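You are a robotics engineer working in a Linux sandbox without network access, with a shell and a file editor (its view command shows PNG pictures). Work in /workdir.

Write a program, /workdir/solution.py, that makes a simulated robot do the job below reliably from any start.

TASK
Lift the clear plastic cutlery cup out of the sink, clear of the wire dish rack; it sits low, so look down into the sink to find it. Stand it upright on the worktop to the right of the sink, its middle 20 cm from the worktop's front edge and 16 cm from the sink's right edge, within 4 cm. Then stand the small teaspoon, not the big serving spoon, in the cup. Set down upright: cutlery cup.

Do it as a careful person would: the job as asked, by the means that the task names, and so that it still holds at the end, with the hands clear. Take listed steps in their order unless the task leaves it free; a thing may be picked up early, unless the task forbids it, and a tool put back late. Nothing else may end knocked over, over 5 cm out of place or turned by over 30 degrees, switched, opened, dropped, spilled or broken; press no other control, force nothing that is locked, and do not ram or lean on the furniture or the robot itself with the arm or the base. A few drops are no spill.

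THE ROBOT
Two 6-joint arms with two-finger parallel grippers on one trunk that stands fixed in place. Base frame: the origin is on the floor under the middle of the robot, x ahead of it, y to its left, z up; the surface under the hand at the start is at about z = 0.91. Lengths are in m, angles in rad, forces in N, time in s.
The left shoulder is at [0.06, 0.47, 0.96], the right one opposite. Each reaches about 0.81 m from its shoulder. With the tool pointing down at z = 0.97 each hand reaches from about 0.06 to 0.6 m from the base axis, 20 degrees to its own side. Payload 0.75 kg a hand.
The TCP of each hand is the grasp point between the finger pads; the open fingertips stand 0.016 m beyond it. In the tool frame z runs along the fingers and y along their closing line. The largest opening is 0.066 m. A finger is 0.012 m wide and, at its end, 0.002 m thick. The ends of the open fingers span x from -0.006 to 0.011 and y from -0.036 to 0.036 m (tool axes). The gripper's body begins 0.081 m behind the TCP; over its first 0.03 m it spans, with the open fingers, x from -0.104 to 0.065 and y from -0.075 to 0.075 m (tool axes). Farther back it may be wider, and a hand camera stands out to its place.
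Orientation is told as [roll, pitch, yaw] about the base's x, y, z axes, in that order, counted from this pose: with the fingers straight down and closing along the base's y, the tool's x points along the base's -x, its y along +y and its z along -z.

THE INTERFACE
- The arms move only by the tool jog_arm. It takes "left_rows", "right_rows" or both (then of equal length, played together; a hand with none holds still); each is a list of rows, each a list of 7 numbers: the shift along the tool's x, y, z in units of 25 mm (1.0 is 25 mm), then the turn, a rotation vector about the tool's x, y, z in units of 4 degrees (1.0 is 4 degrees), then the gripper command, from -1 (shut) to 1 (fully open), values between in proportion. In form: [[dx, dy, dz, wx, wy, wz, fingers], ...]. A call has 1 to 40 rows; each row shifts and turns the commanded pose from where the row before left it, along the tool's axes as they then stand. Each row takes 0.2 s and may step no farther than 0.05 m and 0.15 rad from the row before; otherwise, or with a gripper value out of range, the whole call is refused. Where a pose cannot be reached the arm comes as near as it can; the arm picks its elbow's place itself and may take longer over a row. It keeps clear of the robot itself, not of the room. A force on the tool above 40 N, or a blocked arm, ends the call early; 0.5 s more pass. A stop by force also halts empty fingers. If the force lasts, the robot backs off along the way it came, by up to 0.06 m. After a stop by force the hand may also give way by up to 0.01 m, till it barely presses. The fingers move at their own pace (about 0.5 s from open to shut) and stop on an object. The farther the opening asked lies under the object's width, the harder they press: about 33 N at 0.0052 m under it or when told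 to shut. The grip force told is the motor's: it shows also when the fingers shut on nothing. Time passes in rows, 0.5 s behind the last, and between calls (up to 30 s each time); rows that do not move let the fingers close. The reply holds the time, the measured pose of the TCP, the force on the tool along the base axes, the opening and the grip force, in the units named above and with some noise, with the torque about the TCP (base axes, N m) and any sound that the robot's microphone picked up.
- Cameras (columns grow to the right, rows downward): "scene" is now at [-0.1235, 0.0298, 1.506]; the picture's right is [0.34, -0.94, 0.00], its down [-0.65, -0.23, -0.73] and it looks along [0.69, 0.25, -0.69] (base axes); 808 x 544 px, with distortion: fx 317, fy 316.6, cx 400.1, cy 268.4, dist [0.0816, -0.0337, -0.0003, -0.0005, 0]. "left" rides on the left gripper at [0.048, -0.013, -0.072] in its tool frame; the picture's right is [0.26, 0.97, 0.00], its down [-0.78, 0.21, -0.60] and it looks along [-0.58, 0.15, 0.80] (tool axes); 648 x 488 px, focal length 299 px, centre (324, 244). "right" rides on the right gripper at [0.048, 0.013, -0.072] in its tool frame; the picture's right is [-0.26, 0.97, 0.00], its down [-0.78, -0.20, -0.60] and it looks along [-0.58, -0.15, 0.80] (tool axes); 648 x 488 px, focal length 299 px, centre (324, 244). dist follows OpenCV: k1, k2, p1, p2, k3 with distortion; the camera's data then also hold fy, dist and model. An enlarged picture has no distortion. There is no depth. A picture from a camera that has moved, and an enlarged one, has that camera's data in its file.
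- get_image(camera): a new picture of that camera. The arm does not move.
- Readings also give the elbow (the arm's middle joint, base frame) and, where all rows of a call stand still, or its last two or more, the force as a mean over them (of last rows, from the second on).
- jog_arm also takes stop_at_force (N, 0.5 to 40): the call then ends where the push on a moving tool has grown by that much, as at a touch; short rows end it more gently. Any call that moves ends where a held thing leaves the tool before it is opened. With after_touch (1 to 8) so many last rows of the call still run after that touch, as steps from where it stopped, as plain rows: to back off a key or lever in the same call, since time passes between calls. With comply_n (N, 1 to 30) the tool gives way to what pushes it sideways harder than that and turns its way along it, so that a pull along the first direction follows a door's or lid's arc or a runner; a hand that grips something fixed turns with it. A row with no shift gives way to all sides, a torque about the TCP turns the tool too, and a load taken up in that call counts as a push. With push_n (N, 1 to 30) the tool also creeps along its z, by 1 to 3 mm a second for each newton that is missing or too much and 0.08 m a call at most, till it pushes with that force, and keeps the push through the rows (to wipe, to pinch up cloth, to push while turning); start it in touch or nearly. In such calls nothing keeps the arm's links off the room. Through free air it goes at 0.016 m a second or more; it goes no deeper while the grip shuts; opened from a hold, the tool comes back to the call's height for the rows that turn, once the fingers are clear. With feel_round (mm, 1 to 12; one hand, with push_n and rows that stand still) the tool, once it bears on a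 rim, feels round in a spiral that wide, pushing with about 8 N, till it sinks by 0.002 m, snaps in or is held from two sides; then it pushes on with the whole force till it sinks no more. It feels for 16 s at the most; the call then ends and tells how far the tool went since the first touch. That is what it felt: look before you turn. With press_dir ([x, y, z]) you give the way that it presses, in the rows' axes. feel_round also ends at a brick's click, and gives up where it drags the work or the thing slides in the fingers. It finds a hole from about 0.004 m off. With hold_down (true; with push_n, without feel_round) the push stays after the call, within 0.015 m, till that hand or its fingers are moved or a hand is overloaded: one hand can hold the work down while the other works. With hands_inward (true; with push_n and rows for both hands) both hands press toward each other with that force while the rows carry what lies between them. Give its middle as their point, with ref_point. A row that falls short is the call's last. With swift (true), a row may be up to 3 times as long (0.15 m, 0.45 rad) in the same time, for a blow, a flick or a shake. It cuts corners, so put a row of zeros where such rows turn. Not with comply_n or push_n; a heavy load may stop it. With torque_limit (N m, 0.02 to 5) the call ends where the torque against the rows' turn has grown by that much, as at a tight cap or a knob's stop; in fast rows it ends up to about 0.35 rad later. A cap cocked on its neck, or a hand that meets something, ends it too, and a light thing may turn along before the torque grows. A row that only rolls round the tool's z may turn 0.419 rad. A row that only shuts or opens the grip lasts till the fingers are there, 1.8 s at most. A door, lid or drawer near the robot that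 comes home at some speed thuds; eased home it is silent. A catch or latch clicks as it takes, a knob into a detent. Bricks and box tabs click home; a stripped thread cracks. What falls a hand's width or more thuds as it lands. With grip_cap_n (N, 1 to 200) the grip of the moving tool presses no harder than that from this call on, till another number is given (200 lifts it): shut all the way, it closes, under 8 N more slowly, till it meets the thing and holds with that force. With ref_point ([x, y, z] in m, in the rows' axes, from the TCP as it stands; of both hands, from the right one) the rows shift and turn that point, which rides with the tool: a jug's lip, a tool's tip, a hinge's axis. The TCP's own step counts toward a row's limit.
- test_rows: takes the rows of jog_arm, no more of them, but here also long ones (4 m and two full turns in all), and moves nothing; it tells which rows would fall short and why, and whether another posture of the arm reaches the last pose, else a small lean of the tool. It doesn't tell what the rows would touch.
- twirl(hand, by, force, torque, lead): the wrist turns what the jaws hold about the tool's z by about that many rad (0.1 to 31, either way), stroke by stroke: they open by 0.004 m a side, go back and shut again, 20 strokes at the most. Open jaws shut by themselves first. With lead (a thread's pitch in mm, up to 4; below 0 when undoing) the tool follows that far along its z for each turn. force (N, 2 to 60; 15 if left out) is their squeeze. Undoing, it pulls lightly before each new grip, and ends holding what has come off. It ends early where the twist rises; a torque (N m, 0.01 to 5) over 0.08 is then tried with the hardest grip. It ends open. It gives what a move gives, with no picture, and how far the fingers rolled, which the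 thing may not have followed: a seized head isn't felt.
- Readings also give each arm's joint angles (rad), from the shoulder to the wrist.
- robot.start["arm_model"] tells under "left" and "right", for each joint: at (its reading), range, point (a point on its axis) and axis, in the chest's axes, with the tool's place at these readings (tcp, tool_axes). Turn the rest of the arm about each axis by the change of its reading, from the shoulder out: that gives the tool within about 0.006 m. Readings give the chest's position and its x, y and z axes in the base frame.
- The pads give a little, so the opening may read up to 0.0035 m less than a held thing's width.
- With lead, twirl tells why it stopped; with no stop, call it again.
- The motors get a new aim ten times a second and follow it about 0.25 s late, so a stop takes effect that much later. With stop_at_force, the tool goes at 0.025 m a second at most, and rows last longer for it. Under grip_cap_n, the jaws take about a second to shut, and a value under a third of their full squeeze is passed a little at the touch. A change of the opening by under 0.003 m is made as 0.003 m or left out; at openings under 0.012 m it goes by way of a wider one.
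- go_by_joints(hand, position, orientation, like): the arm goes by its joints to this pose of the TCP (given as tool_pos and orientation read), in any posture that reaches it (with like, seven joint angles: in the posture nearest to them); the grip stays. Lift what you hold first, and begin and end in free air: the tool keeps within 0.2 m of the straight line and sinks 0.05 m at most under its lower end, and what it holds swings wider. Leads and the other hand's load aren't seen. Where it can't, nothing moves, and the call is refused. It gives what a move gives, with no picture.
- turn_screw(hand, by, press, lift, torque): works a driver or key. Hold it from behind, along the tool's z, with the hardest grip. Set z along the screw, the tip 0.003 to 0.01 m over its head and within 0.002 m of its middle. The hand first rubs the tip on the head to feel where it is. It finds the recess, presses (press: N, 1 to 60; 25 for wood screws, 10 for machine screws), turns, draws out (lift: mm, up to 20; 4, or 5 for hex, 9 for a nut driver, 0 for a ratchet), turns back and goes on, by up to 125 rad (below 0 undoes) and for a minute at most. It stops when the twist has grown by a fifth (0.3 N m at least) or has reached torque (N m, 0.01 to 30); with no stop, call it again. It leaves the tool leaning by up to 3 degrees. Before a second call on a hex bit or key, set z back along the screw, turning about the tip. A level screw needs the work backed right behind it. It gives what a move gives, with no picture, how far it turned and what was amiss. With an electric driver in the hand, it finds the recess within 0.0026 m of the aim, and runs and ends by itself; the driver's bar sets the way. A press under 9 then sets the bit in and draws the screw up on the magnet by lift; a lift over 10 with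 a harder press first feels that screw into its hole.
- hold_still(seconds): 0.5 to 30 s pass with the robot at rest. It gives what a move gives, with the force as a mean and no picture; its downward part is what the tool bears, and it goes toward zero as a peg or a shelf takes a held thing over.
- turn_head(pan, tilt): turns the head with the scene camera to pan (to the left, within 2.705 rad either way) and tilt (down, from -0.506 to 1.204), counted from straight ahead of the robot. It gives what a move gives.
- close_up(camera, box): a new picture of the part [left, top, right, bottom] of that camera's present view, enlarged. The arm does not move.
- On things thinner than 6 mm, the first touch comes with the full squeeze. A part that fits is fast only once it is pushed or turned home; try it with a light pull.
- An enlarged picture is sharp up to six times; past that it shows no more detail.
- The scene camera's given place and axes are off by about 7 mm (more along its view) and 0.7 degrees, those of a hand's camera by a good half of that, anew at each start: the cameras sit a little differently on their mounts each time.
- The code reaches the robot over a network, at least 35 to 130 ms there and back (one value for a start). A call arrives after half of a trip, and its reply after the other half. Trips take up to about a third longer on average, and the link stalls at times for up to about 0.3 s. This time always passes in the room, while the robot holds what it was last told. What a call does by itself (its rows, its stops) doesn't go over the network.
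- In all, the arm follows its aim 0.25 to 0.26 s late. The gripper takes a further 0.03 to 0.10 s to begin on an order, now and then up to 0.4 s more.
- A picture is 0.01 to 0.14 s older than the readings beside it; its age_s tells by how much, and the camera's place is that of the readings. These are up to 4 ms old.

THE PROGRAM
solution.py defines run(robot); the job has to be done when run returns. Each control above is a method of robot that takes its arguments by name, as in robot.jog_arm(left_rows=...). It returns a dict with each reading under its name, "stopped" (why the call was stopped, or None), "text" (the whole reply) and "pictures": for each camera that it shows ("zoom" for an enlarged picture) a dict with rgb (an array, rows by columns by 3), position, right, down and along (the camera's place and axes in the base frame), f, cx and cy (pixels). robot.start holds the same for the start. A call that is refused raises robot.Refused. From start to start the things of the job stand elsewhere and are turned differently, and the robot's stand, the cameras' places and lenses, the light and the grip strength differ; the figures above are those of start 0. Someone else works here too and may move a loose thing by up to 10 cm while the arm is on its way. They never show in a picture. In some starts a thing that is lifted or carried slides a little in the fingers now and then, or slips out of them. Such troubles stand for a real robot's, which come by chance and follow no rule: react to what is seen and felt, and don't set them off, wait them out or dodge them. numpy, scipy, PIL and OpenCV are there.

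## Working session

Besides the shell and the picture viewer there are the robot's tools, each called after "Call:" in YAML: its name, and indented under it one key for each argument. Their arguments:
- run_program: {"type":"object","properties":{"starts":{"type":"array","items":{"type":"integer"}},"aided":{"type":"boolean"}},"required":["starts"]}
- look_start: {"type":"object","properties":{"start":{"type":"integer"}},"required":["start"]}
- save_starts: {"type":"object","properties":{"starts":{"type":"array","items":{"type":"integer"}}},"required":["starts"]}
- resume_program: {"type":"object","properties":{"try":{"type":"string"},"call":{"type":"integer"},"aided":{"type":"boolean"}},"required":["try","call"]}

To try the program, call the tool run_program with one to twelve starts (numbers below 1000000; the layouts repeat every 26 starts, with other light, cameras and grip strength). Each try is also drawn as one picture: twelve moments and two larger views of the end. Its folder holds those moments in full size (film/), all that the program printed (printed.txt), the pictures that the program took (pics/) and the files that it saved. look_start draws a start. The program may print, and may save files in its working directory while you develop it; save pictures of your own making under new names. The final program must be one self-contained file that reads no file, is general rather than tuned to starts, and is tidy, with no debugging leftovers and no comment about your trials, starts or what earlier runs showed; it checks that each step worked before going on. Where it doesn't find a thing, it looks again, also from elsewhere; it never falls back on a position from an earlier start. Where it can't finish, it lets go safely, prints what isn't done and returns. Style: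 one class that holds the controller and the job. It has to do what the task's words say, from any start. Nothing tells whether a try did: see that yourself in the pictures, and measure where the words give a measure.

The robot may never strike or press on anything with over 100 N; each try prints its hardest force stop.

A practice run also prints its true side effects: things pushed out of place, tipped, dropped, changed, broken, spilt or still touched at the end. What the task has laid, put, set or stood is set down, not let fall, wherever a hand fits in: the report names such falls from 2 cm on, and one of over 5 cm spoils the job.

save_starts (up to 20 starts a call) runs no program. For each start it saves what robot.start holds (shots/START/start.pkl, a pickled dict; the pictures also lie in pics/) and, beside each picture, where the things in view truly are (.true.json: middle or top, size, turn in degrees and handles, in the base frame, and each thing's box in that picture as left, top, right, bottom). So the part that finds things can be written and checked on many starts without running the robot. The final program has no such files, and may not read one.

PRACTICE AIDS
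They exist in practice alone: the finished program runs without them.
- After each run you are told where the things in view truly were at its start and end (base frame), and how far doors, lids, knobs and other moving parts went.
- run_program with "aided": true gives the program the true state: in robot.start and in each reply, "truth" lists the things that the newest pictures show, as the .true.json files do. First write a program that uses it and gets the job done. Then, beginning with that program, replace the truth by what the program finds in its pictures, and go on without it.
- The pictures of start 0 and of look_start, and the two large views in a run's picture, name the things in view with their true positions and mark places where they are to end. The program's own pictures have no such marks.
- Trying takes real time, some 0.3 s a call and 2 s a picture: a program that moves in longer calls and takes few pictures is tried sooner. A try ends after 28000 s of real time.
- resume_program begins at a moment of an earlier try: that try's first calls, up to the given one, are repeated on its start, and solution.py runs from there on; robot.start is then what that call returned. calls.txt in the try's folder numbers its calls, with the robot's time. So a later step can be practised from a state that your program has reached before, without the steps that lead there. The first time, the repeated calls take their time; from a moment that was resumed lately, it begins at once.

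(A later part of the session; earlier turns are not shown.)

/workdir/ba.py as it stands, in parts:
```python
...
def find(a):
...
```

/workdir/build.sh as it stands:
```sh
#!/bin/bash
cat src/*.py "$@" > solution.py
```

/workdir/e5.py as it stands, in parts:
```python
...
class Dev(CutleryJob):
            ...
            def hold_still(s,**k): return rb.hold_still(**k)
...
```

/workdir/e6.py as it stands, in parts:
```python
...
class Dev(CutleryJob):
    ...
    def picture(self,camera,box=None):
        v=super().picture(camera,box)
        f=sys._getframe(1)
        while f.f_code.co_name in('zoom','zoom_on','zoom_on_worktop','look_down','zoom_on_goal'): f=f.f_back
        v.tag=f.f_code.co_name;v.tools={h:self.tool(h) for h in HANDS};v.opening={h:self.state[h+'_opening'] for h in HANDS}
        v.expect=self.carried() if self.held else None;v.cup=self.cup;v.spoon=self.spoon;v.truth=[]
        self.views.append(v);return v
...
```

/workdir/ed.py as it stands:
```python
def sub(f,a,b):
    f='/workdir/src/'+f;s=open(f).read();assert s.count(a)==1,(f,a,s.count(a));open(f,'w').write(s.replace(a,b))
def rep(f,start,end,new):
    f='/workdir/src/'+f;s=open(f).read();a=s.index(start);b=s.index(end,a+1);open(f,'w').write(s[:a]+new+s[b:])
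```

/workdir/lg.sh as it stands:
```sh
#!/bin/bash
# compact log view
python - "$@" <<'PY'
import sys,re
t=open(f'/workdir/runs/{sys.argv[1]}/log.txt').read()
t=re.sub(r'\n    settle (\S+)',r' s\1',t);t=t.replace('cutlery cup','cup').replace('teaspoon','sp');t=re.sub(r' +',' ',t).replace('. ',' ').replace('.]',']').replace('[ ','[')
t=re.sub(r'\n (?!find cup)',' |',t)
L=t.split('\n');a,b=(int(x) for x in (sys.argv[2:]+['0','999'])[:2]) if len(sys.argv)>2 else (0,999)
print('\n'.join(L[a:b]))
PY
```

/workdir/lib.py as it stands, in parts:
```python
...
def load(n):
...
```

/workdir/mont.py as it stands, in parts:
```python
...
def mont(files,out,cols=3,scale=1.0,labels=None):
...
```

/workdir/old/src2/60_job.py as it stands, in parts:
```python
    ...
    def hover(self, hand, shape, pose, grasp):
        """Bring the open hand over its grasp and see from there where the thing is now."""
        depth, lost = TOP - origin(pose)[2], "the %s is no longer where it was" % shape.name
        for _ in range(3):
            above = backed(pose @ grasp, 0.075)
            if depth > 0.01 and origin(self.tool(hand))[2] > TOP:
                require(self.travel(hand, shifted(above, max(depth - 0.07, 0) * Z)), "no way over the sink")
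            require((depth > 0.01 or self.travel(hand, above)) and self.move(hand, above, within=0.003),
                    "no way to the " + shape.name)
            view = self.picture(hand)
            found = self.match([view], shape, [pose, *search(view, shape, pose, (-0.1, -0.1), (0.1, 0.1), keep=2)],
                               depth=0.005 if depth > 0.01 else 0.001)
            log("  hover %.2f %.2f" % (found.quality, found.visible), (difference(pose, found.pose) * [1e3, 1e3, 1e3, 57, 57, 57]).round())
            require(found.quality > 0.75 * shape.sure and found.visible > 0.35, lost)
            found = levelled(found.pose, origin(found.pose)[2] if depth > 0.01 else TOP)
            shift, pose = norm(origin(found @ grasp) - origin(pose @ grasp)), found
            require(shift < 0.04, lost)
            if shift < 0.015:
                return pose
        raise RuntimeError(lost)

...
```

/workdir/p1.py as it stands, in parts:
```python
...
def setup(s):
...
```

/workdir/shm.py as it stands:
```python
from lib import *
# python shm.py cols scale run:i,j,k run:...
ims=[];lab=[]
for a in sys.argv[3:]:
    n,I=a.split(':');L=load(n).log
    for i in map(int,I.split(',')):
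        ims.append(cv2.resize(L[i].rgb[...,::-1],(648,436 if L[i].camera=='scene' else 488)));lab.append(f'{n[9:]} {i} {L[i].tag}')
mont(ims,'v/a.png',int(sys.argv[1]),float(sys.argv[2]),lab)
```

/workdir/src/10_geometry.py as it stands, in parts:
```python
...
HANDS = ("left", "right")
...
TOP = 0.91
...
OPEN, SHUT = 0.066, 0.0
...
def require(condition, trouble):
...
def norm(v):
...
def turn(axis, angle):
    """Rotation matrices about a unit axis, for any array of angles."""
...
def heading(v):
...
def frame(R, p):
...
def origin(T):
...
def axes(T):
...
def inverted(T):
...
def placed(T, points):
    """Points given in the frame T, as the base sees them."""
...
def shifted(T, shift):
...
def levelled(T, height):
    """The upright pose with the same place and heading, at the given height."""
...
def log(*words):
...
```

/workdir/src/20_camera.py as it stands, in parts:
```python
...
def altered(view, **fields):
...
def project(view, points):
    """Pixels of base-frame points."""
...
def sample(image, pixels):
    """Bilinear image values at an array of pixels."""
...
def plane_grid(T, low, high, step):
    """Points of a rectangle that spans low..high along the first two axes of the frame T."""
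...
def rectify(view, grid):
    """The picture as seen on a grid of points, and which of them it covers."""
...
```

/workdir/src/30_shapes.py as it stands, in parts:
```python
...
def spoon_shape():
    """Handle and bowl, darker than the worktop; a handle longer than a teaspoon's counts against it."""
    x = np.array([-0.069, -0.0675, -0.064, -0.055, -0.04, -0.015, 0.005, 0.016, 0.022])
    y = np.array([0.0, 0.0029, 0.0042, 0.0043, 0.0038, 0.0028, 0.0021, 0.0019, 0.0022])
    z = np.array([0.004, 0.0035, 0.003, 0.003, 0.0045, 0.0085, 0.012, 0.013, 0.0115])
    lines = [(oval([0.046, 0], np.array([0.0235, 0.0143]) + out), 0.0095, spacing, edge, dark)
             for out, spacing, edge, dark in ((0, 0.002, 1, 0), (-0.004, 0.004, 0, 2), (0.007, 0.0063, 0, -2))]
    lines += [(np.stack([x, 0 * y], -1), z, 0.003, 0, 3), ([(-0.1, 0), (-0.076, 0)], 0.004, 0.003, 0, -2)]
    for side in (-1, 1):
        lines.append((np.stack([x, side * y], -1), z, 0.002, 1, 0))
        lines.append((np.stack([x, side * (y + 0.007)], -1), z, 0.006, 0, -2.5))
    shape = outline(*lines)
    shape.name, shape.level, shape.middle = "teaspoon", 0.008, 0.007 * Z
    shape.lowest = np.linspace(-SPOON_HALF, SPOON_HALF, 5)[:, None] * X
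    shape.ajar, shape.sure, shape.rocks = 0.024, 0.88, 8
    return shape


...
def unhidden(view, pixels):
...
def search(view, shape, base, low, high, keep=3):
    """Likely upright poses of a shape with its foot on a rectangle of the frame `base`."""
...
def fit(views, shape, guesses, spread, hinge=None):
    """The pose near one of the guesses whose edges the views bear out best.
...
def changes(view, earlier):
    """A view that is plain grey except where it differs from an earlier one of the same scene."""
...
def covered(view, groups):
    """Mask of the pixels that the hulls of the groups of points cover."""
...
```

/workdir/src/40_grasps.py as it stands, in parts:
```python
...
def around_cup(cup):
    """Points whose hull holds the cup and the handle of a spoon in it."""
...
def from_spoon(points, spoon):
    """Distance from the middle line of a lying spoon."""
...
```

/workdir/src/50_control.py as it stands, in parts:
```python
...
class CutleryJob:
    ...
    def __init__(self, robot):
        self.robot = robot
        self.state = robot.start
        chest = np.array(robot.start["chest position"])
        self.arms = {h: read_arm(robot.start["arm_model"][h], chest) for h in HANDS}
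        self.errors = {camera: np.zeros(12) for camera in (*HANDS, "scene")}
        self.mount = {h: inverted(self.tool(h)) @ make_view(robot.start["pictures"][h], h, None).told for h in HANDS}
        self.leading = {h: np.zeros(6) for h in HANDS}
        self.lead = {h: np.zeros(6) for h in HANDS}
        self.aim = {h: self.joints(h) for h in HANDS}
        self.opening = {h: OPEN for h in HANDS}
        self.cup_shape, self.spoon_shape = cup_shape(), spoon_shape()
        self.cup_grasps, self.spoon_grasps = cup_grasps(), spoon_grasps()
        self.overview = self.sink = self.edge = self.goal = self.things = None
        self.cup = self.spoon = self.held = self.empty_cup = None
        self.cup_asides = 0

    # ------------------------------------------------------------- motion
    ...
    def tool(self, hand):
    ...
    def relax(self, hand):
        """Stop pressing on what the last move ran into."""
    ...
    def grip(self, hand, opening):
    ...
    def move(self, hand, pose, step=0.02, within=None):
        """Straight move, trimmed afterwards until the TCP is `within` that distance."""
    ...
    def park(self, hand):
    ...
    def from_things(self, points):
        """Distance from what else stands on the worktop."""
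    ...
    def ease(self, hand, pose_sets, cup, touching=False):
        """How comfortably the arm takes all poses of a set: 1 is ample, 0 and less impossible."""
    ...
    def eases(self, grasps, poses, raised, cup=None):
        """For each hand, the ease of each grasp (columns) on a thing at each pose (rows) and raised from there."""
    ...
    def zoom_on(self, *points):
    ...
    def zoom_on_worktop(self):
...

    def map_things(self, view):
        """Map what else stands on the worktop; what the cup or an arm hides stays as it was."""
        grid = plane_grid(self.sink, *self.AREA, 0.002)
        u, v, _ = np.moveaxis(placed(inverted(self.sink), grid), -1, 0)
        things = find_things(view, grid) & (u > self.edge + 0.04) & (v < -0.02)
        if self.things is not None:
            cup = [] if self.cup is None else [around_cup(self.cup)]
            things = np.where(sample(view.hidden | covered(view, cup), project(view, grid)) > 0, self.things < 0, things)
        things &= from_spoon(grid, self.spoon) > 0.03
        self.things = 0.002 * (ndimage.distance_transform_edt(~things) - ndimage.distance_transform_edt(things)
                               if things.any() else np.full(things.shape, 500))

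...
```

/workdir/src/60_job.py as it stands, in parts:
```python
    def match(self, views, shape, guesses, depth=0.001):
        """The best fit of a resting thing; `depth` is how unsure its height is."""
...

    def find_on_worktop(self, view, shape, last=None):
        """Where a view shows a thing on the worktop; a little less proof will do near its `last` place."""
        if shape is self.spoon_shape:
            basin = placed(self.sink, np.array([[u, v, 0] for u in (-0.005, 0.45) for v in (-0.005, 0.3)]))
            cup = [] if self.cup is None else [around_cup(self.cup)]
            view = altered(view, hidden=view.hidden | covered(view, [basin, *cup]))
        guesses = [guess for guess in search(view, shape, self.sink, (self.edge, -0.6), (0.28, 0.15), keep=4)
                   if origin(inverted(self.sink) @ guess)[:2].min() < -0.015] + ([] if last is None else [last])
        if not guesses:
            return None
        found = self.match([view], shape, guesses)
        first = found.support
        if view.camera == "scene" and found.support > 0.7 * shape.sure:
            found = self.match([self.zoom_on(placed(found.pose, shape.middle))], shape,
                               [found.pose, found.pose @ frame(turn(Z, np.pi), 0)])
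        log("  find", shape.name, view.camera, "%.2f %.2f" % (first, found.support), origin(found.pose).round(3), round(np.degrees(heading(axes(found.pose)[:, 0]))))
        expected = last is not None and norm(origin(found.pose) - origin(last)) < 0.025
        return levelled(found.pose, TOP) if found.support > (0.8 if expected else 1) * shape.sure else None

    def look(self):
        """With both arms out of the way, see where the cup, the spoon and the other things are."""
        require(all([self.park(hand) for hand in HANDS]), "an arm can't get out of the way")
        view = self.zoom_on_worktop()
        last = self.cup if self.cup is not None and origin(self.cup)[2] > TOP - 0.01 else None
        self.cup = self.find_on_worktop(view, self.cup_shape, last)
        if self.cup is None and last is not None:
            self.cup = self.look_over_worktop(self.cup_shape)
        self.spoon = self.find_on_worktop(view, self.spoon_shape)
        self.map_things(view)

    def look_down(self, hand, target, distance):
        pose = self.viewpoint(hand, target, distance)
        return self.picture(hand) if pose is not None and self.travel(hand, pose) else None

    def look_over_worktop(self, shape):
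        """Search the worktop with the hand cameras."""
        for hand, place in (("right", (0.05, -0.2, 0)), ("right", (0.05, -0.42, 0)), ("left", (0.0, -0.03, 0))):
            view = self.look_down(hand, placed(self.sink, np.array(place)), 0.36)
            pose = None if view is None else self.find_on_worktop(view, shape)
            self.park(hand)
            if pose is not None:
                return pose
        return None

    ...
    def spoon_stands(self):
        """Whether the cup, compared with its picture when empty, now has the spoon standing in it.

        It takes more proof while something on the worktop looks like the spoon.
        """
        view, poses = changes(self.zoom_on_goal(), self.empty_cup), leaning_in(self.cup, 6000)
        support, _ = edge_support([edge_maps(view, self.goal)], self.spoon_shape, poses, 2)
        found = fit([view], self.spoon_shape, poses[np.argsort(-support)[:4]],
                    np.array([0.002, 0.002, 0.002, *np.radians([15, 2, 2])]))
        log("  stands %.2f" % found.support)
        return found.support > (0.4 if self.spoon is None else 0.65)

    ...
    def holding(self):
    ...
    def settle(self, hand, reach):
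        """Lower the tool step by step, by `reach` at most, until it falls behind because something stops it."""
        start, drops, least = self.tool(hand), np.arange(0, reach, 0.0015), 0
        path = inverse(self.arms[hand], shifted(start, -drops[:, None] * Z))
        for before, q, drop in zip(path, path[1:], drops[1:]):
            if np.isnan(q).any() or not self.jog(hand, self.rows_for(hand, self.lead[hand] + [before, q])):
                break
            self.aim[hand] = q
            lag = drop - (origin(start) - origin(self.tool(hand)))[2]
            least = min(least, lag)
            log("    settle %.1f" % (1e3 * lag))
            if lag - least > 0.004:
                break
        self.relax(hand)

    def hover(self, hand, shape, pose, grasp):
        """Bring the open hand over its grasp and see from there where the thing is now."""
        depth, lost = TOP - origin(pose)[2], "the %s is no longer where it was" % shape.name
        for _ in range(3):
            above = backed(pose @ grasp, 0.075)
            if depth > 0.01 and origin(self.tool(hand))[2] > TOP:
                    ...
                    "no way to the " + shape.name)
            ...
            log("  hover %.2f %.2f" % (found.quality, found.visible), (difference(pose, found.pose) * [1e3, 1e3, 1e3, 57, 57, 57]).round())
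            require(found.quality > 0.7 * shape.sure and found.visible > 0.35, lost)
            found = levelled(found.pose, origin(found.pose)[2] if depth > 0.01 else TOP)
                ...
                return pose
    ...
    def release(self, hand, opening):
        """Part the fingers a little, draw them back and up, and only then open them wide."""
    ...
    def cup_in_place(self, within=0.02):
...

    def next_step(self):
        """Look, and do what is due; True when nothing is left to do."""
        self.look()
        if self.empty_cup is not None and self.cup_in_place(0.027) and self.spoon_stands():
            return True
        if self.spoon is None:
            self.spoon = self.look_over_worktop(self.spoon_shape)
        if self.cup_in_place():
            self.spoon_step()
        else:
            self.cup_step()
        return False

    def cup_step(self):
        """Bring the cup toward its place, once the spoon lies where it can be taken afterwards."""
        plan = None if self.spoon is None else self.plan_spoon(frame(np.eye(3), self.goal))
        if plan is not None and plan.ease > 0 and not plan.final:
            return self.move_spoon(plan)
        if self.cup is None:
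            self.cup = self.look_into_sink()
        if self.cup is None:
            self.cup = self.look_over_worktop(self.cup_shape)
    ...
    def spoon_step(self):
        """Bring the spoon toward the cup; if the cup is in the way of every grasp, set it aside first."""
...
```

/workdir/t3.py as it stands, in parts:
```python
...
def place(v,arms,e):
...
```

```bash
cd /workdir && for r in 012_start77 011_start68 011_start61; do ./lg.sh $r | grep -E 'down \[[^]]* (9|1[01])\.' | cut -c1-400; done; python - <<'E'
from ed import *
f='60_job.py'
rep(f,"    def find_on_worktop","    def look_down",'''    def candidates(self, view, shape):
        """Likely poses of a thing that has its middle on the worktop."""
        guesses = search(view, shape, self.sink, (self.edge, -0.6), (0.28, 0.15), keep=5)
        return [guess for guess in guesses if origin(inverted(self.sink) @ guess)[:2].min() < -0.015]

    def closer(self, view, shape, found):
        """A promising fit in the scene camera's view, made again in an enlarged picture."""
        if view.camera != "scene" or found.support < 0.7 * shape.sure:
            return found
        return self.match([self.zoom_on(placed(found.pose, shape.middle))], shape,
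                          [found.pose, found.pose @ frame(turn(Z, np.pi), 0)])

    def find_cup(self, view, last=None):
        """Where a view shows the cup on the worktop; a little less proof will do near its `last` place."""
        shape = self.cup_shape
        guesses = self.candidates(view, shape) + ([] if last is None else [last])
        if not guesses:
            return None
        found = self.closer(view, shape, self.match([view], shape, guesses))
        log("  find cup", view.camera, "%.2f" % found.support, origin(found.pose).round(3), round(np.degrees(heading(axes(found.pose)[:, 0]))))
        expected = last is not None and norm(origin(found.pose) - origin(last)) < 0.025
        return levelled(found.pose, TOP) if found.support > (0.8 if expected else 1) * shape.sure else None

    def find_spoon(self, view):
        """Where a view shows the teaspoon lying on the worktop; crockery around a likeness counts against it."""
        shape = self.spoon_shape
        basin = placed(self.sink, np.array([[u, v, 0] for u in (-0.005, 0.45) for v in (-0.005, 0.3)]))
        cup = [] if self.cup is None else [around_cup(self.cup)]
        view = altered(view, hidden=view.hidden | covered(view, [basin, *cup]))
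        fits = [self.match([view], shape, [guess]) for guess in self.candidates(view, shape)]
        if not fits:
            return None
        found = self.closer(view, shape, max(fits, key=lambda fit: fit.support - self.clutter(view, fit.pose)))
        log("  find sp", view.camera, "%.2f %.2f" % (found.support, self.clutter(view, found.pose)), origin(found.pose).round(3), round(np.degrees(heading(axes(found.pose)[:, 0]))))
        return levelled(found.pose, TOP) if found.support - self.clutter(view, found.pose) > shape.sure else None

    def clutter(self, view, spoon):
        """The share of the worktop around a lying spoon that is not of one plain colour."""
        grid = plane_grid(spoon, (-0.11, -0.045), (0.11, 0.046), 0.002)
        ring = (from_spoon(grid, spoon) > 0.022) & unhidden(view, project(view, grid))
        ring &= placed(inverted(self.sink), grid)[..., 0] > self.edge + 0.01
        colours = np.log(cv2.medianBlur(rectify(view, grid)[0].astype(np.uint8), 7)[ring] + 20.0)
        return (norm(colours - np.median(colours, 0)) > 0.25).mean() if ring.any() else 1.0

    def look(self):
        """With both arms out of the way, see where the cup, the spoon and the other things are."""
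        require(all([self.park(hand) for hand in HANDS]), "an arm can't get out of the way")
        view = self.zoom_on_worktop()
        last = self.cup if self.cup is not None and origin(self.cup)[2] > TOP - 0.01 else None
        self.cup = self.find_cup(view, last)
        if self.cup is None and last is not None:
            self.cup = self.look_over_worktop(self.find_cup)
        self.spoon = self.find_spoon(view)
        self.map_things(view)

''')
sub(f,"def look_over_worktop(self, shape):","def look_over_worktop(self, find):")
sub(f,"self.find_on_worktop(view, shape)","find(view)")
sub(f,"self.look_over_worktop(self.spoon_shape)","self.look_over_worktop(self.find_spoon)")
sub(f,"self.look_over_worktop(self.cup_shape)","self.look_over_worktop(self.find_cup)")
sub(f,"found.quality > 0.7 * shape.sure","found.quality > 0.75 * shape.sure")
sub('30_shapes.py',"0.024, 0.88, 8","0.024, 0.7, 8")
E
sed -i "s/'look_down','zoom_on_goal'/'look_down','zoom_on_goal','closer'/" e6.py; ./lg.sh 012_start74 3 8 | cut -c1-300; python shm.py 3 .6 012_start74:$(python -c "
from lib import *
D=load('012_start74');I=[i for i,v in enumerate(D.log) if v.tag=='hover'];L=[i for i,v in enumerate(D.log) if v.tag=='look'];print(','.join(map(str,[L[1],I[1],L[2]])))")
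```

```text
CUP right 0.83 True 72 [0.499 -0.038 0.91 ] t 118 |hover 0.53 0.80 [5 -5 1 -0 0 -1] |shut 0.0017 |held cup 0.40 0.64 [-1 2 -9 3 1 1] |carry 0.68 0 |held cup 0.20 0.48 [0 -5 -1 1 1 0] |carry 0.75 0 s1.8 s3.0 s4.1 |down [-0 -0 9.1]
CUP left 0.95 False 10 [0.342 -0.006 0.91 ] t 71 |hover 0.77 0.67 [-0 -0 1 1 -0 -0] |shut 0.0010 |held cup 0.52 0.96 [-2 0 -5 -0 2 0] |carry 0.96 0 |held cup 0.52 0.48 [8 0 -2 0 -3 1] |carry 1.00 0 s2.0 s2.8 s3.9 s5.5 |down [-0.3 0.8 10.3]
CUP left 0.63 True 8 [0.5 0.074 0.91 ] t 126 |hover 0.77 0.78 [-1 -1 -0 1 0 0] |shut 0.0014 |held cup 0.50 1.00 [-1 0 -0 0 1 0] |carry 0.67 0 |held cup 0.31 0.83 [-6 -0 -18 -1 3 -0] |carry 0.72 0 s1.4 s2.5 s4.7 |down [-0.3 0.5 11.6]
CUP left 0.49 False 14 [0.443 0.069 0.91 ] t 68 |hover 0.76 0.74 [-1 -2 0 1 0 -0] |shut 0.0012 |held cup 0.44 1.02 [0 1 4 -1 1 0] |carry 1.00 0 |held cup 0.41 0.99 [3 -2 -6 -0 -0 1] |carry 1.00 0 s0.0 s-1.3 s-0.7 s2.0 s3.6 |down [1.2 0.1 4.2]
 find cup scene 0.60 0.59 [0.439 0.07 0.912] 0 |find sp scene 1.11 1.20 [0.53 -0.144 0.91 ] -17
CUP left 0.81 True 24 [0.553 0.009 0.91 ] t 117 |hover 0.54 0.71 [11 -3 2 -1 -1 -1]
SETBACK the fingers missed the cup
 find cup scene 0.61 0.62 [0.411 0.009 0.912] 2 |find sp scene 1.12 1.19 [0.529 -0.143 0.91 ] -16
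```

View /workdir/v/a.png

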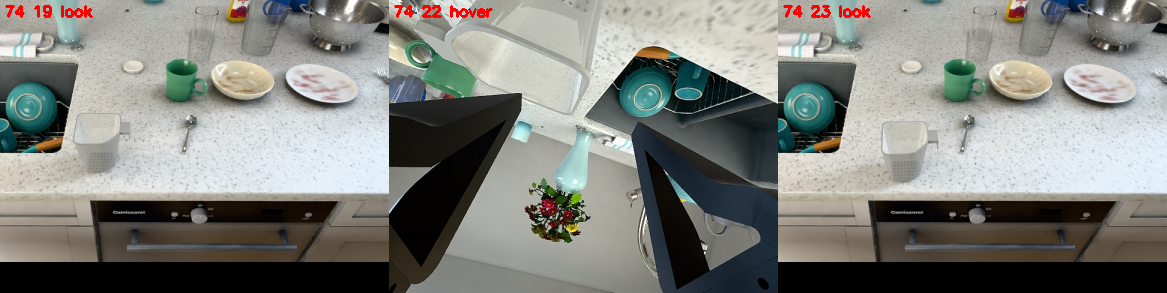

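```bash
cd /workdir && cat > t19.py <<'E'
import re,glob,sys,numpy as np
for f in sorted(glob.glob('runs/*/log.txt')):
    n=f.split('/')[1]
    if n<sys.argv[1]: continue
    o=[]
    for part in re.split(r'\n(?=CUP|SPOON)',open(f).read()):
        if not part.startswith('CUP'): continue
        H=[(float(q),float(vis),np.array(v.split(),float)) for q,vis,v in re.findall(r'held cup (\S+) (\S+) \[([^\]]*)\]',part)];d=re.findall(r'down \[([^\]]*)\]',part)
        if H and d:
            tot=-sum(v[2] for q,vis,v in H if q>.33 and vis>.25)+float(d[0].split()[2]);o.append((round(tot),[int(-v[2]) for q,vis,v in H]))
    if o and max(x[0] for x in o)>7: print(n[9:],o)
E
python t19.py 009
```

```text
27 [(4, [2, 2]), (11, [1, 4])]
36 [(8, [-2, 7]), (13, [-2, 5]), (5, [3, 6]), (3, [5, -5]), (-2, [2, 0]), (5, [-1, 4]), (-1, [3, 0]), (2, [-5, 6]), (0, [2, 1]), (-4, [7, -5]), (-1, [1, 8]), (8, [-2, 3]), (11, [3, 2]), (8, [6, -4]), (-2, [2, -1])]
52 [(2, [2, 0]), (11, [1, 3])]
56 [(8, [11, 0]), (2, [0, 0])]
57 [(9, [2, 2])]
59 [(2, [3, 3]), (14, [-2, 10])]
61 [(12, [0, 18])]
63 [(18, [6, 5]), (4, [2, 0])]
68 [(17, [5, 2]), (-1, [-1, 2])]
69 [(14, [4, 12]), (2, [-5, 0])]
70 [(16, [9, 10]), (9, [-2, 6])]
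73 [(17, [5, 4]), (0, [1, 23])]
77 [(1, [3, 0]), (18, [9, 1]), (-1, [-4, 4])]
88 [(8, [-3, 10]), (-1, [-3, 1])]
```

```bash
cd /workdir && python - <<'E'
from ed import *
f='60_job.py'
rep(f,"    def look(self):","    def look_down",'')
rep(f,"    def next_step(self):","    def cup_step",'''    def next_step(self):
        """With both arms out of the way, see how things stand and do what is due; True when nothing is."""
        require(all([self.park(hand) for hand in HANDS]), "an arm can't get out of the way")
        view = self.zoom_on_worktop()
        last = self.cup if self.cup is not None and origin(self.cup)[2] > TOP - 0.01 else None
        self.cup = self.find_cup(view, last)
        if self.cup is None and last is not None:
            self.cup = self.look_over_worktop(self.find_cup)
        self.spoon = self.find_spoon(view)
        if self.empty_cup is not None and self.cup_in_place(0.027) and self.spoon_stands():
            return True
        if self.spoon is None:
            self.spoon = self.look_over_worktop(self.find_spoon)
        self.map_things(view)
        if self.cup_in_place():
            self.spoon_step()
        else:
            self.cup_step()
        return False

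''')
E
cat > e7.py <<'E'


class Faulty(Dev):
    def __init__(self,robot):
        super().__init__(robot);self.rnd=np.random.default_rng(int(robot.start['pictures']['scene']['rgb'].sum()));self.left=dict(FAULTS)
    def take(self,k):
        if self.left.get(k,0)>0: self.left[k]-=1;log('FAULT',k);return True
    def drop(self):
        h=self.held.hand;self.grip(h,0.02);self.robot.hold_still(seconds=1.0);self.grip(h,SHUT) if self.held.shape is self.spoon_shape else None
        self.state[h+'_opening']=0.0;raise RuntimeError('injected drop')
    def find_spoon(self,view):
        return None if view.camera=='scene' and self.take('blind_sp') else super().find_spoon(view)
    def check_held_spoon(self):
        if self.take('drop_sp'):
            h=self.held.hand
            for _ in range(20):
                a=self.rnd.uniform(0,6.283);d=self.rnd.uniform(.075,.11)*np.array([np.cos(a),np.sin(a),0])
                if self.ease(h,[shifted(self.tool(h),d-.02*Z)[None]],self.cup)[0]>.3: break
            log('  at',d.round(3));self.move(h,shifted(self.tool(h),d));self.move(h,shifted(self.tool(h),-.02*Z));self.drop()
        super().check_held_spoon()
    def lift(self,hand,shape,pose,height):
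        if shape is self.cup_shape and origin(pose)[2]<.8 and self.take('drop_cup'):
            up=self.rnd.uniform(*UP);log('  up %.3f'%up);super().lift(hand,shape,pose,origin(pose)[2]-TOP+up);self.drop()
        super().lift(hand,shape,pose,height)
Dev=Faulty
E
cp e7.py /tmp/x.py; printf "FAULTS=dict(blind_sp=1,drop_sp=2)\nUP=(.04,.1)\n" >> /tmp/x.py; ./build.sh e6.py /tmp/x.py; cp -r src old/src3
```

```text
(no output)
```

Call:
run_program:
  starts: [92,94,95,99,83,112]

```text
start 92: the program ran to its end; ended at 501 s after 283 calls; force stops 0; side effects: teaspoon was dropped, not set down; picture: runs/013_start92/film.png
truly, at the start (base frame, m): cutlery cup middle [0.468, 0.362, 0.709], turned -95.0 degrees; right worktop top [0.58, -0.43, 0.91], turned -90.0 degrees; teaspoon middle [0.3, -0.143, 0.917], turned 63.0 degrees; cutlery cup top [0.471, 0.369, 0.66], turned -90.0 degrees; dishwasher start button middle [0.292, -0.345, 0.771], slid to -0.0 (shut 0.0, open 0.002); serving spoon middle [0.37, -0.758, 0.916], turned -90.0 degrees; side plate middle [0.65, -0.45, 0.92], turned -90.0 degrees; dish brush middle [0.546, 0.423, 0.722], turned -89.0 degrees
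truly, at the end (base frame, m): cutlery cup middle [0.451, 0.099, 0.964], turned -80.0 degrees; right worktop top [0.58, -0.43, 0.91], turned -90.0 degrees; teaspoon middle [0.485, 0.451, 0.674], turned 73.0 degrees; serving spoon middle [0.37, -0.758, 0.916], turned -90.0 degrees; dishwasher start button middle [0.292, -0.345, 0.771], slid to -0.0 (shut 0.0, open 0.002); side plate middle [0.65, -0.45, 0.92], turned -90.0 degrees
truly, parts that move: dishwasher start button slides from 0 (shut) to 2 (open) mm: -0 at the start, -0 to -0 on the way, -0 at the end; dishwasher program dial turns from 0 (shut) to 240 (open) degrees: 0 at the start, 0 to 0 on the way, 0 at the end; dishwasher power button slides from 0 (shut) to 2 (open) mm: -0 at the start, -0 to -0 on the way, -0 at the end; disposer button slides from 0 (shut) to 5 (open) mm: -0 at the start, -0 to -0 on the way, -0 at the end; tap lever turns from 0 (shut) to 30 (open) degrees: -0 at the start, -0 to -0 on the way, -0 at the end; temperature collar turns from 0 (shut) to 90 (open) degrees: -0 at the start, -0 to -0 on the way, -0 at the end; tap spout turns from 0 (shut) to 60 (open) degrees: 0 at the start, 0 to 0 on the way, 0 at the end; right sink cupboard door turns from 0 (shut) to 108 (open) degrees: 0 at the start, 0 to 0 on the way, 0 at the end
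Setback: injected drop
Setback: injected drop
Setback: the teaspoon is not to be seen
Setback: the teaspoon is not to be seen
Setback: the teaspoon is not to be seen
Setback: the teaspoon is not to be seen
Setback: the teaspoon is not to be seen
Setback: the teaspoon is not to be seen
Not done: standing the teaspoon in the cup.

start 94: the program ran to its end; ended at 253 s after 159 calls; force stops 0; side effects: none; picture: runs/013_start94/film.png
truly, at the start (base frame, m): cutlery cup middle [0.468, 0.212, 0.709], turned -95.0 degrees; teaspoon middle [0.35, -0.157, 0.917], turned 81.0 degrees; cutlery cup top [0.471, 0.219, 0.66], turned -90.0 degrees; dishwasher power button middle [0.292, -0.155, 0.771], slid to -0.0 (shut 0.0, open 0.002); dishwasher program dial middle [0.283, -0.215, 0.777], turned to 0.0 degrees (shut 0.0, open 240.0); green mug middle [0.601, -0.196, 0.955], turned -120.0 degrees; dish brush middle [0.547, 0.272, 0.722], turned -89.0 degrees
truly, at the end (base frame, m): cutlery cup middle [0.459, -0.042, 0.964], turned -31.0 degrees; right worktop top [0.58, -0.58, 0.91], turned -90.0 degrees; teaspoon middle [0.506, -0.073, 0.917], turned -167.0 degrees; cutlery cup top [0.454, -0.036, 0.914], turned -27.0 degrees; dishwasher start button middle [0.292, -0.495, 0.771], slid to -0.0 (shut 0.0, open 0.002); side plate middle [0.65, -0.6, 0.92], turned -90.0 degrees
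truly, parts that move: dishwasher power button slides from 0 (shut) to 2 (open) mm: -0 at the start, -0 to -0 on the way, -0 at the end; dishwasher program dial turns from 0 (shut) to 240 (open) degrees: 0 at the start, 0 to 0 on the way, 0 at the end; dishwasher start button slides from 0 (shut) to 2 (open) mm: -0 at the start, -0 to -0 on the way, -0 at the end; disposer button slides from 0 (shut) to 5 (open) mm: -0 at the start, -0 to -0 on the way, -0 at the end; tap lever turns from 0 (shut) to 30 (open) degrees: -0 at the start, -0 to -0 on the way, -0 at the end; temperature collar turns from 0 (shut) to 90 (open) degrees: -0 at the start, -0 to -0 on the way, -0 at the end; right sink cupboard door turns from 0 (shut) to 108 (open) degrees: 0 at the start, 0 to 0 on the way, 0 at the end
Setback: the cutlery cup is no longer where it was
Setback: injected drop
Done: the cutlery cup stands in its place with the teaspoon in it.

start 95: the program ran to its end; ended at 337 s after 210 calls; force stops 0; side effects: none; picture: runs/013_start95/film.png
truly, at the start (base frame, m): cutlery cup middle [0.568, 0.262, 0.709], turned -95.0 degrees; right worktop top [0.68, -0.53, 0.91], turned -90.0 degrees; teaspoon middle [0.497, -0.291, 0.917], turned 72.0 degrees; dishwasher power button middle [0.392, -0.105, 0.771], slid to -0.0 (shut 0.0, open 0.002); dishwasher program dial middle [0.383, -0.165, 0.777], turned to 0.0 degrees (shut 0.0, open 240.0); green mug middle [0.701, -0.146, 0.955], turned -120.0 degrees
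truly, at the end (base frame, m): cutlery cup middle [0.565, 0.006, 0.964], turned -13.0 degrees; right worktop top [0.68, -0.53, 0.91], turned -90.0 degrees; teaspoon middle [0.566, 0.028, 0.97], turned -162.0 degrees; cutlery cup top [0.558, 0.01, 0.914], turned -8.0 degrees; dishwasher start button middle [0.392, -0.445, 0.771], slid to -0.0 (shut 0.0, open 0.002); serving spoon middle [0.47, -0.858, 0.916], turned -90.0 degrees
truly, parts that move: dishwasher power button slides from 0 (shut) to 2 (open) mm: -0 at the start, -0 to -0 on the way, -0 at the end; dishwasher program dial turns from 0 (shut) to 240 (open) degrees: 0 at the start, 0 to 0 on the way, 0 at the end; dishwasher start button slides from 0 (shut) to 2 (open) mm: -0 at the start, -0 to -0 on the way, -0 at the end; disposer button slides from 0 (shut) to 5 (open) mm: -0 at the start, -0 to -0 on the way, -0 at the end; tap lever turns from 0 (shut) to 30 (open) degrees: -0 at the start, -0 to -0 on the way, -0 at the end; right sink cupboard door turns from 0 (shut) to 108 (open) degrees: 0 at the start, 0 to 0 on the way, 0 at the end
Setback: the teaspoon did not come up
Setback: injected drop
Setback: injected drop
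Done: the cutlery cup stands in its place with the teaspoon in it.

start 99: the program ran to its end; ended at 420 s after 251 calls; force stops 0; side effects: none; picture: runs/013_start99/film.png
truly, at the start (base frame, m): cutlery cup middle [0.518, 0.212, 0.709], turned -95.0 degrees; right worktop top [0.63, -0.58, 0.91], turned -90.0 degrees; teaspoon middle [0.424, -0.339, 0.917], turned 33.0 degrees; dishwasher power button middle [0.342, -0.155, 0.771], slid to -0.0 (shut 0.0, open 0.002); dishwasher program dial middle [0.333, -0.215, 0.777], turned to 0.0 degrees (shut 0.0, open 240.0); green mug middle [0.651, -0.196, 0.955], turned -120.0 degrees
truly, at the end (base frame, m): cutlery cup middle [0.494, -0.031, 0.964], turned 179.0 degrees; right worktop top [0.63, -0.58, 0.91], turned -90.0 degrees; teaspoon middle [0.604, 0.001, 0.917], turned -101.0 degrees; cutlery cup top [0.502, -0.033, 0.914], turned -177.0 degrees; dishwasher start button middle [0.342, -0.495, 0.771], slid to -0.0 (shut 0.0, open 0.002)
truly, parts that move: dishwasher power button slides from 0 (shut) to 2 (open) mm: -0 at the start, -0 to -0 on the way, -0 at the end; dishwasher program dial turns from 0 (shut) to 240 (open) degrees: 0 at the start, 0 to 0 on the way, 0 at the end; dishwasher start button slides from 0 (shut) to 2 (open) mm: -0 at the start, -0 to -0 on the way, -0 at the end; disposer button slides from 0 (shut) to 5 (open) mm: -0 at the start, -0 to -0 on the way, -0 at the end; tap lever turns from 0 (shut) to 30 (open) degrees: -0 at the start, -0 to -0 on the way, -0 at the end; right sink cupboard door turns from 0 (shut) to 108 (open) degrees: 0 at the start, 0 to 0 on the way, 0 at the end
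Setback: the cutlery cup is no longer where it was
Setback: injected drop
Done: the cutlery cup stands in its place with the teaspoon in it.

start 83: the program ran to its end; ended at 480 s after 253 calls; force stops 0; side effects: none; picture: runs/013_start83/film.png
truly, at the start (base frame, m): cutlery cup middle [0.468, 0.262, 0.709], turned -95.0 degrees; right worktop top [0.58, -0.53, 0.91], turned -90.0 degrees; teaspoon middle [0.334, -0.06, 0.917], turned -38.0 degrees; dishwasher start button middle [0.292, -0.445, 0.771], slid to -0.0 (shut 0.0, open 0.002); side plate middle [0.65, -0.55, 0.92], turned -90.0 degrees; cream bowl middle [0.64, -0.31, 0.932], turned -90.0 degrees; dishwasher power button middle [0.292, -0.105, 0.771], slid to -0.0 (shut 0.0, open 0.002)
truly, at the end (base frame, m): cutlery cup middle [0.454, 0.01, 0.964], turned -13.0 degrees; right worktop top [0.58, -0.53, 0.91], turned -90.0 degrees; teaspoon middle [0.567, -0.058, 0.962], turned 120.0 degrees; cutlery cup top [0.448, 0.013, 0.914], turned -8.0 degrees; dishwasher start button middle [0.292, -0.445, 0.771], slid to -0.0 (shut 0.0, open 0.002); serving spoon middle [0.37, -0.858, 0.916], turned -90.0 degrees; side plate middle [0.65, -0.55, 0.92], turned -90.0 degrees
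truly, parts that move: dishwasher start button slides from 0 (shut) to 2 (open) mm: -0 at the start, -0 to -0 on the way, -0 at the end; dishwasher power button slides from 0 (shut) to 2 (open) mm: -0 at the start, -0 to -0 on the way, -0 at the end; dishwasher program dial turns from 0 (shut) to 240 (open) degrees: 0 at the start, 0 to 0 on the way, 0 at the end; disposer button slides from 0 (shut) to 5 (open) mm: -0 at the start, -0 to -0 on the way, -0 at the end; tap lever turns from 0 (shut) to 30 (open) degrees: -0 at the start, -0 to -0 on the way, -0 at the end; right sink cupboard door turns from 0 (shut) to 108 (open) degrees: 0 at the start, 0 to 0 on the way, 0 at the end
Setback: the teaspoon is no longer where it was
Setback: injected drop
Setback: the teaspoon is not to be seen
Setback: the teaspoon is not to be seen
Setback: the teaspoon is not to be seen
Setback: the teaspoon is not to be seen
Setback: the teaspoon is not to be seen
Setback: the teaspoon is not to be seen
Not done: standing the teaspoon in the cup.

start 112: the program ran to its end; ended at 316 s after 187 calls; force stops 0; side effects: none; picture: runs/013_start112/film.png
truly, at the start (base frame, m): cutlery cup middle [0.468, 0.162, 0.709], turned -95.0 degrees; teaspoon middle [0.345, -0.297, 0.917], turned 69.0 degrees; dishwasher power button middle [0.292, -0.205, 0.771], slid to -0.0 (shut 0.0, open 0.002); dishwasher program dial middle [0.283, -0.265, 0.777], turned to 0.0 degrees (shut 0.0, open 240.0); green mug middle [0.601, -0.246, 0.955], turned -120.0 degrees
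truly, at the end (base frame, m): cutlery cup middle [0.462, -0.09, 0.964], turned -10.0 degrees; right worktop top [0.58, -0.63, 0.91], turned -90.0 degrees; teaspoon middle [0.498, -0.143, 0.972], turned -100.0 degrees; dishwasher start button middle [0.292, -0.545, 0.771], slid to -0.0 (shut 0.0, open 0.002); side plate middle [0.65, -0.65, 0.92], turned -90.0 degrees; cream bowl middle [0.64, -0.41, 0.932], turned -90.0 degrees
truly, parts that move: dishwasher power button slides from 0 (shut) to 2 (open) mm: -0 at the start, -0 to -0 on the way, -0 at the end; dishwasher program dial turns from 0 (shut) to 240 (open) degrees: 0 at the start, 0 to 0 on the way, 0 at the end; dishwasher start button slides from 0 (shut) to 2 (open) mm: -0 at the start, -0 to -0 on the way, -0 at the end; disposer button slides from 0 (shut) to 5 (open) mm: -0 at the start, -0 to -0 on the way, -0 at the end; tap lever turns from 0 (shut) to 30 (open) degrees: -0 at the start, -0 to -0 on the way, -0 at the end; right sink cupboard door turns from 0 (shut) to 108 (open) degrees: 0 at the start, 0 to 0 on the way, 0 at the end
Setback: the cutlery cup is no longer where it was
Setback: the teaspoon did not come up
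Setback: injected drop
Done: the cutlery cup stands in its place with the teaspoon in it.
```

```bash
cd /workdir && for s in 94 99 112 83 95; do echo "== $s"; ./lg.sh 013_start$s | sed -n '/FAULT drop_sp/,$p' | head -9 | cut -c1-210 | grep -v '^SETBACK inj'; done; python - <<'E'
from lib import *
ims=[];lab=[]
for s in (94,99,112,83):
    D=load(f'013_start{s}');a=[v for v in D.log if v.tag=='spoon_step'][-1];b=[v for v in D.log if v.tag=='spoon_stands'][-1]
    ims+=[b.rgb[...,::-1].copy(),changes(b,a).rgb[...,::-1].copy()];lab+=[str(s)]*2
mont(ims,'v/a.png',4,.42,lab)
E
```

```text
== 94
FAULT drop_sp |at [-0.048 -0.065 0 ]
 find cup scene 0.50 [0.452 -0.033 0.91 ] 59 |find sp scene 0.72 0.76 [0.58 -0.361 0.912] -97 |stands 0.64

== 99
FAULT drop_sp |at [0.087 -0.045 0 ]
 find cup scene 0.52 [0.497 -0.036 0.91 ] 61 |find sp scene 0.64 0.67 [0.679 -0.292 0.91 ] -163 |stands 0.35 |find sp right 0.71 0.41 [0.654 -0.311 0.911] 39 |find sp right 0.67 0.38 [0.617 -0.357 0.91 ] -91 |f
CUP right 0.89 False 20 [0.392 -0.278 0.91 ] t 306 |hover 0.52 0.85 [-0 -3 1 0 1 -0] |shut 0.0011 |held cup 0.25 0.36 [-7 -0 1 0 3 -0] |carry 1.00 0 |held cup 0.50 0.43 [1 0 0 0 -1 -0] |carry 1.00 0 s-0.7 s-1.3
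 find cup scene 0.55 [0.392 -0.274 0.912] 1 |find sp scene 1.20 0.21 [0.6 0 0.911] -99
CUP right 0.91 True 30 [0.499 -0.036 0.91 ] t 354 |hover 0.61 0.88 [4 -3 -1 0 -1 -0] |shut 0.0011 |held cup 0.42 1.22 [-2 -2 1 -1 1 1] |carry 1.00 0 |held cup 0.49 0.69 [-2 -2 -0 -1 1 -0] |carry 1.00 0 s1.8 s2.
 find cup scene 0.54 [0.5 -0.035 0.91 ] -90 |find sp scene 0.63 0.61 [0.678 -0.293 0.91 ] -163 |stands 0.61

== 112
FAULT drop_sp |at [0.04 -0.099 0 ]
 find cup scene 0.59 [0.449 -0.09 0.91 ] 80 |find sp scene 0.67 0.71 [0.625 -0.356 0.91 ] -169 |stands 0.40

== 83
FAULT drop_sp |at [0.098 -0.032 0 ]
 find cup scene 0.53 [0.44 0.014 0.911] 77 |find sp scene 0.81 0.27 [0.585 -0.364 0.91 ] 131 |stands 0.26 |find sp right 0.74 0.46 [0.592 -0.266 0.911] 52 |find sp right 0.82 0.38 [0.579 -0.277 0.911] 72 |find 
SETBACK the sp is not to be seen
 find cup scene 0.53 [0.44 0.014 0.911] 77 |find sp scene 0.79 0.28 [0.586 -0.364 0.909] 131 |stands 0.24 |find sp right 0.85 0.44 [0.583 -0.279 0.91 ] 67 |find sp right 0.82 0.38 [0.578 -0.28 0.91 ] 69 |find s
SETBACK the sp is not to be seen
 find cup scene 0.53 [0.44 0.014 0.911] 78 |find sp scene 0.80 0.26 [0.585 -0.364 0.91 ] 131 |stands 0.28 |find sp right 0.77 0.47 [0.591 -0.266 0.911] 53 |find sp right 0.78 0.31 [0.574 -0.285 0.91 ] 73 |find 
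SETBACK the sp is not to be seen
 find cup scene 0.53 [0.44 0.014 0.912] 77 |find sp scene 0.82 0.23 [0.588 -0.369 0.91 ] 134 |stands 0.25 |find sp right 0.75 0.47 [0.603 -0.256 0.91 ] 42 |find sp right 0.81 0.37 [0.578 -0.278 0.911] 71 |find 
== 95
FAULT drop_sp |at [-0.055 -0.06 0 ]
 find cup scene 0.51 [0.545 0.001 0.91 ] 63 |find sp scene 1.22 0.00 [0.417 -0.128 0.91 ] 54 |stands 0.04
SPOON right 0.41 True 8 [[0.259, 0.0, -0.966], [-0.04, 0.0, 0.018]] [0.559 0.03 0.983] t 272 |hover 1.26 1.00 [-2 4 -2 19 2 -14] s-0.7 s-0.5 s-0.3 s-0.1 s-0.4 s0.9 s2.4 s4.4 |table [1.3 0.4 -0.3] |shut 0.0068 |
FAULT drop_sp |at [-0.037 -0.082 0 ]
 find cup scene 0.40 [0.549 0.01 0.909] 77 |find sp scene 0.78 0.74 [0.664 -0.324 0.911] -88 |stands 0.94
```

View /workdir/v/a.png

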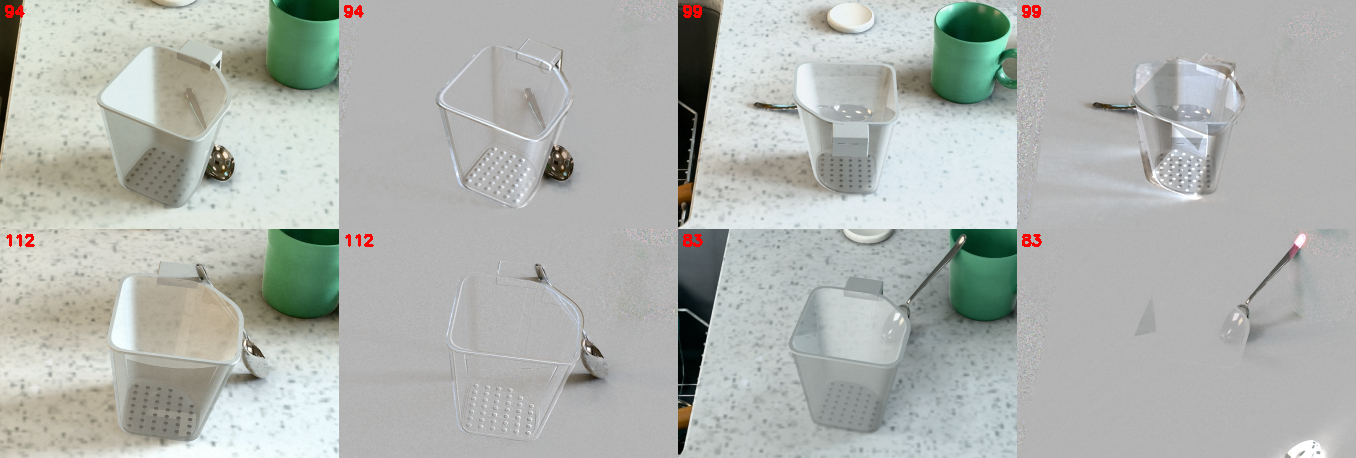

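```bash
cd /workdir && python - <<'E'
from ed import *
f='60_job.py'
sub(f,'''        cup = [] if self.cup is None else [around_cup(self.cup)]
        view = altered(view, hidden=view.hidden | covered(view, [basin, *cup]))
''','''        view = altered(view, hidden=view.hidden | covered(view, [basin]))
''')
sub(f,'''        ring = (from_spoon(grid, spoon) > 0.022) & unhidden(view, project(view, grid))
        ring &= placed(inverted(self.sink), grid)[..., 0] > self.edge + 0.01
''','''        ring = (from_spoon(grid, spoon) > 0.022) & self.in_sight(view, grid)
        ring &= placed(inverted(self.sink), grid)[..., 0] > self.edge + 0.01
''')
sub(f,"It takes more proof while something on the worktop looks like the spoon.","It takes more proof if the spoon left the fingers before its bowl was on the cup's floor.")
sub(f,"(0.4 if self.spoon is None else 0.65)","(0.4 if self.delivered else 0.8)")
sub(f,'''        self.relax(hand)
        self.release(hand, self.spoon_shape.ajar)
''','''        self.delivered = self.holding()
        self.relax(hand)
        self.release(hand, self.spoon_shape.ajar)
''')
sub(f,'''        self.spoon = self.find_spoon(view)
        if self.empty_cup is not None and self.cup_in_place(0.027) and self.spoon_stands():
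            return True
        if self.spoon is None:
            self.spoon = self.look_over_worktop(self.find_spoon)
''','''        if self.empty_cup is not None and self.cup_in_place(0.027):
            if self.spoon_stands():
                return True
            self.delivered = False
        if not self.delivered:
            self.spoon = self.find_spoon(view)
            if self.spoon is None:
                self.spoon = self.look_over_worktop(self.find_spoon)
''')
f='50_control.py'
sub(f,"        self.cup_asides = 0\n","        self.cup_asides, self.delivered = 0, False\n")
sub(f,'''            cup = [] if self.cup is None else [around_cup(self.cup)]
            things = np.where(sample(view.hidden | covered(view, cup), project(view, grid)) > 0, self.things < 0, things)
''','''            things = np.where(self.in_sight(view, grid), things, self.things < 0)
''')
sub(f,'''    def map_things(self, view):''','''    def in_sight(self, view, points):
        """Which points a view shows, past the arms and the cup."""
        cup = [] if self.cup is None else [around_cup(self.cup)]
        return unhidden(altered(view, hidden=view.hidden | covered(view, cup)), project(view, points))

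    def map_things(self, view):''')
E
cat > p2.py <<'E'
from p1 import *
import sys
rnd=np.random.default_rng(0);bad=0;N=0
for s in range(26):
    j,st=setup(s);base=j.spoon;o=[];R=[]
    for a in np.radians(np.arange(0,360,45)):
        j.spoon=shifted(base,.09*np.array([np.cos(a),np.sin(a),0]))
        l=origin(inverted(j.sink)@j.spoon);ends=placed(j.spoon,SP_)if 0 else placed(j.spoon,j.spoon_shape.lowest)
        if l[0]<j.edge+.03 or j.from_things(ends).min()<.005: continue
        G=j.spoon_grasps;j.cup=None
        e=j.eases(G,j.spoon,shifted(j.spoon,.05*Z)).max();N+=1
        if e<=0.1: bad+=1;o.append((round(np.degrees(a)),origin(j.spoon)[:2].round(2).tolist(),round(e,2),'th%.3f'%j.from_things(ends).min()))
    if o: print(s,round(np.degrees(heading(axes(base)[:,0]))),o)
print(bad,N)
E
python p2.py | sed 's/np.float64//g'
```

```text
1 108 [(0, [0.64, -0.09], (-1.0), 'th0.044'), (45, [0.61, -0.02], (-1.0), 'th0.096')]
2 -29 [(0, [0.65, -0.16], (0.0), 'th0.057')]
3 181
```

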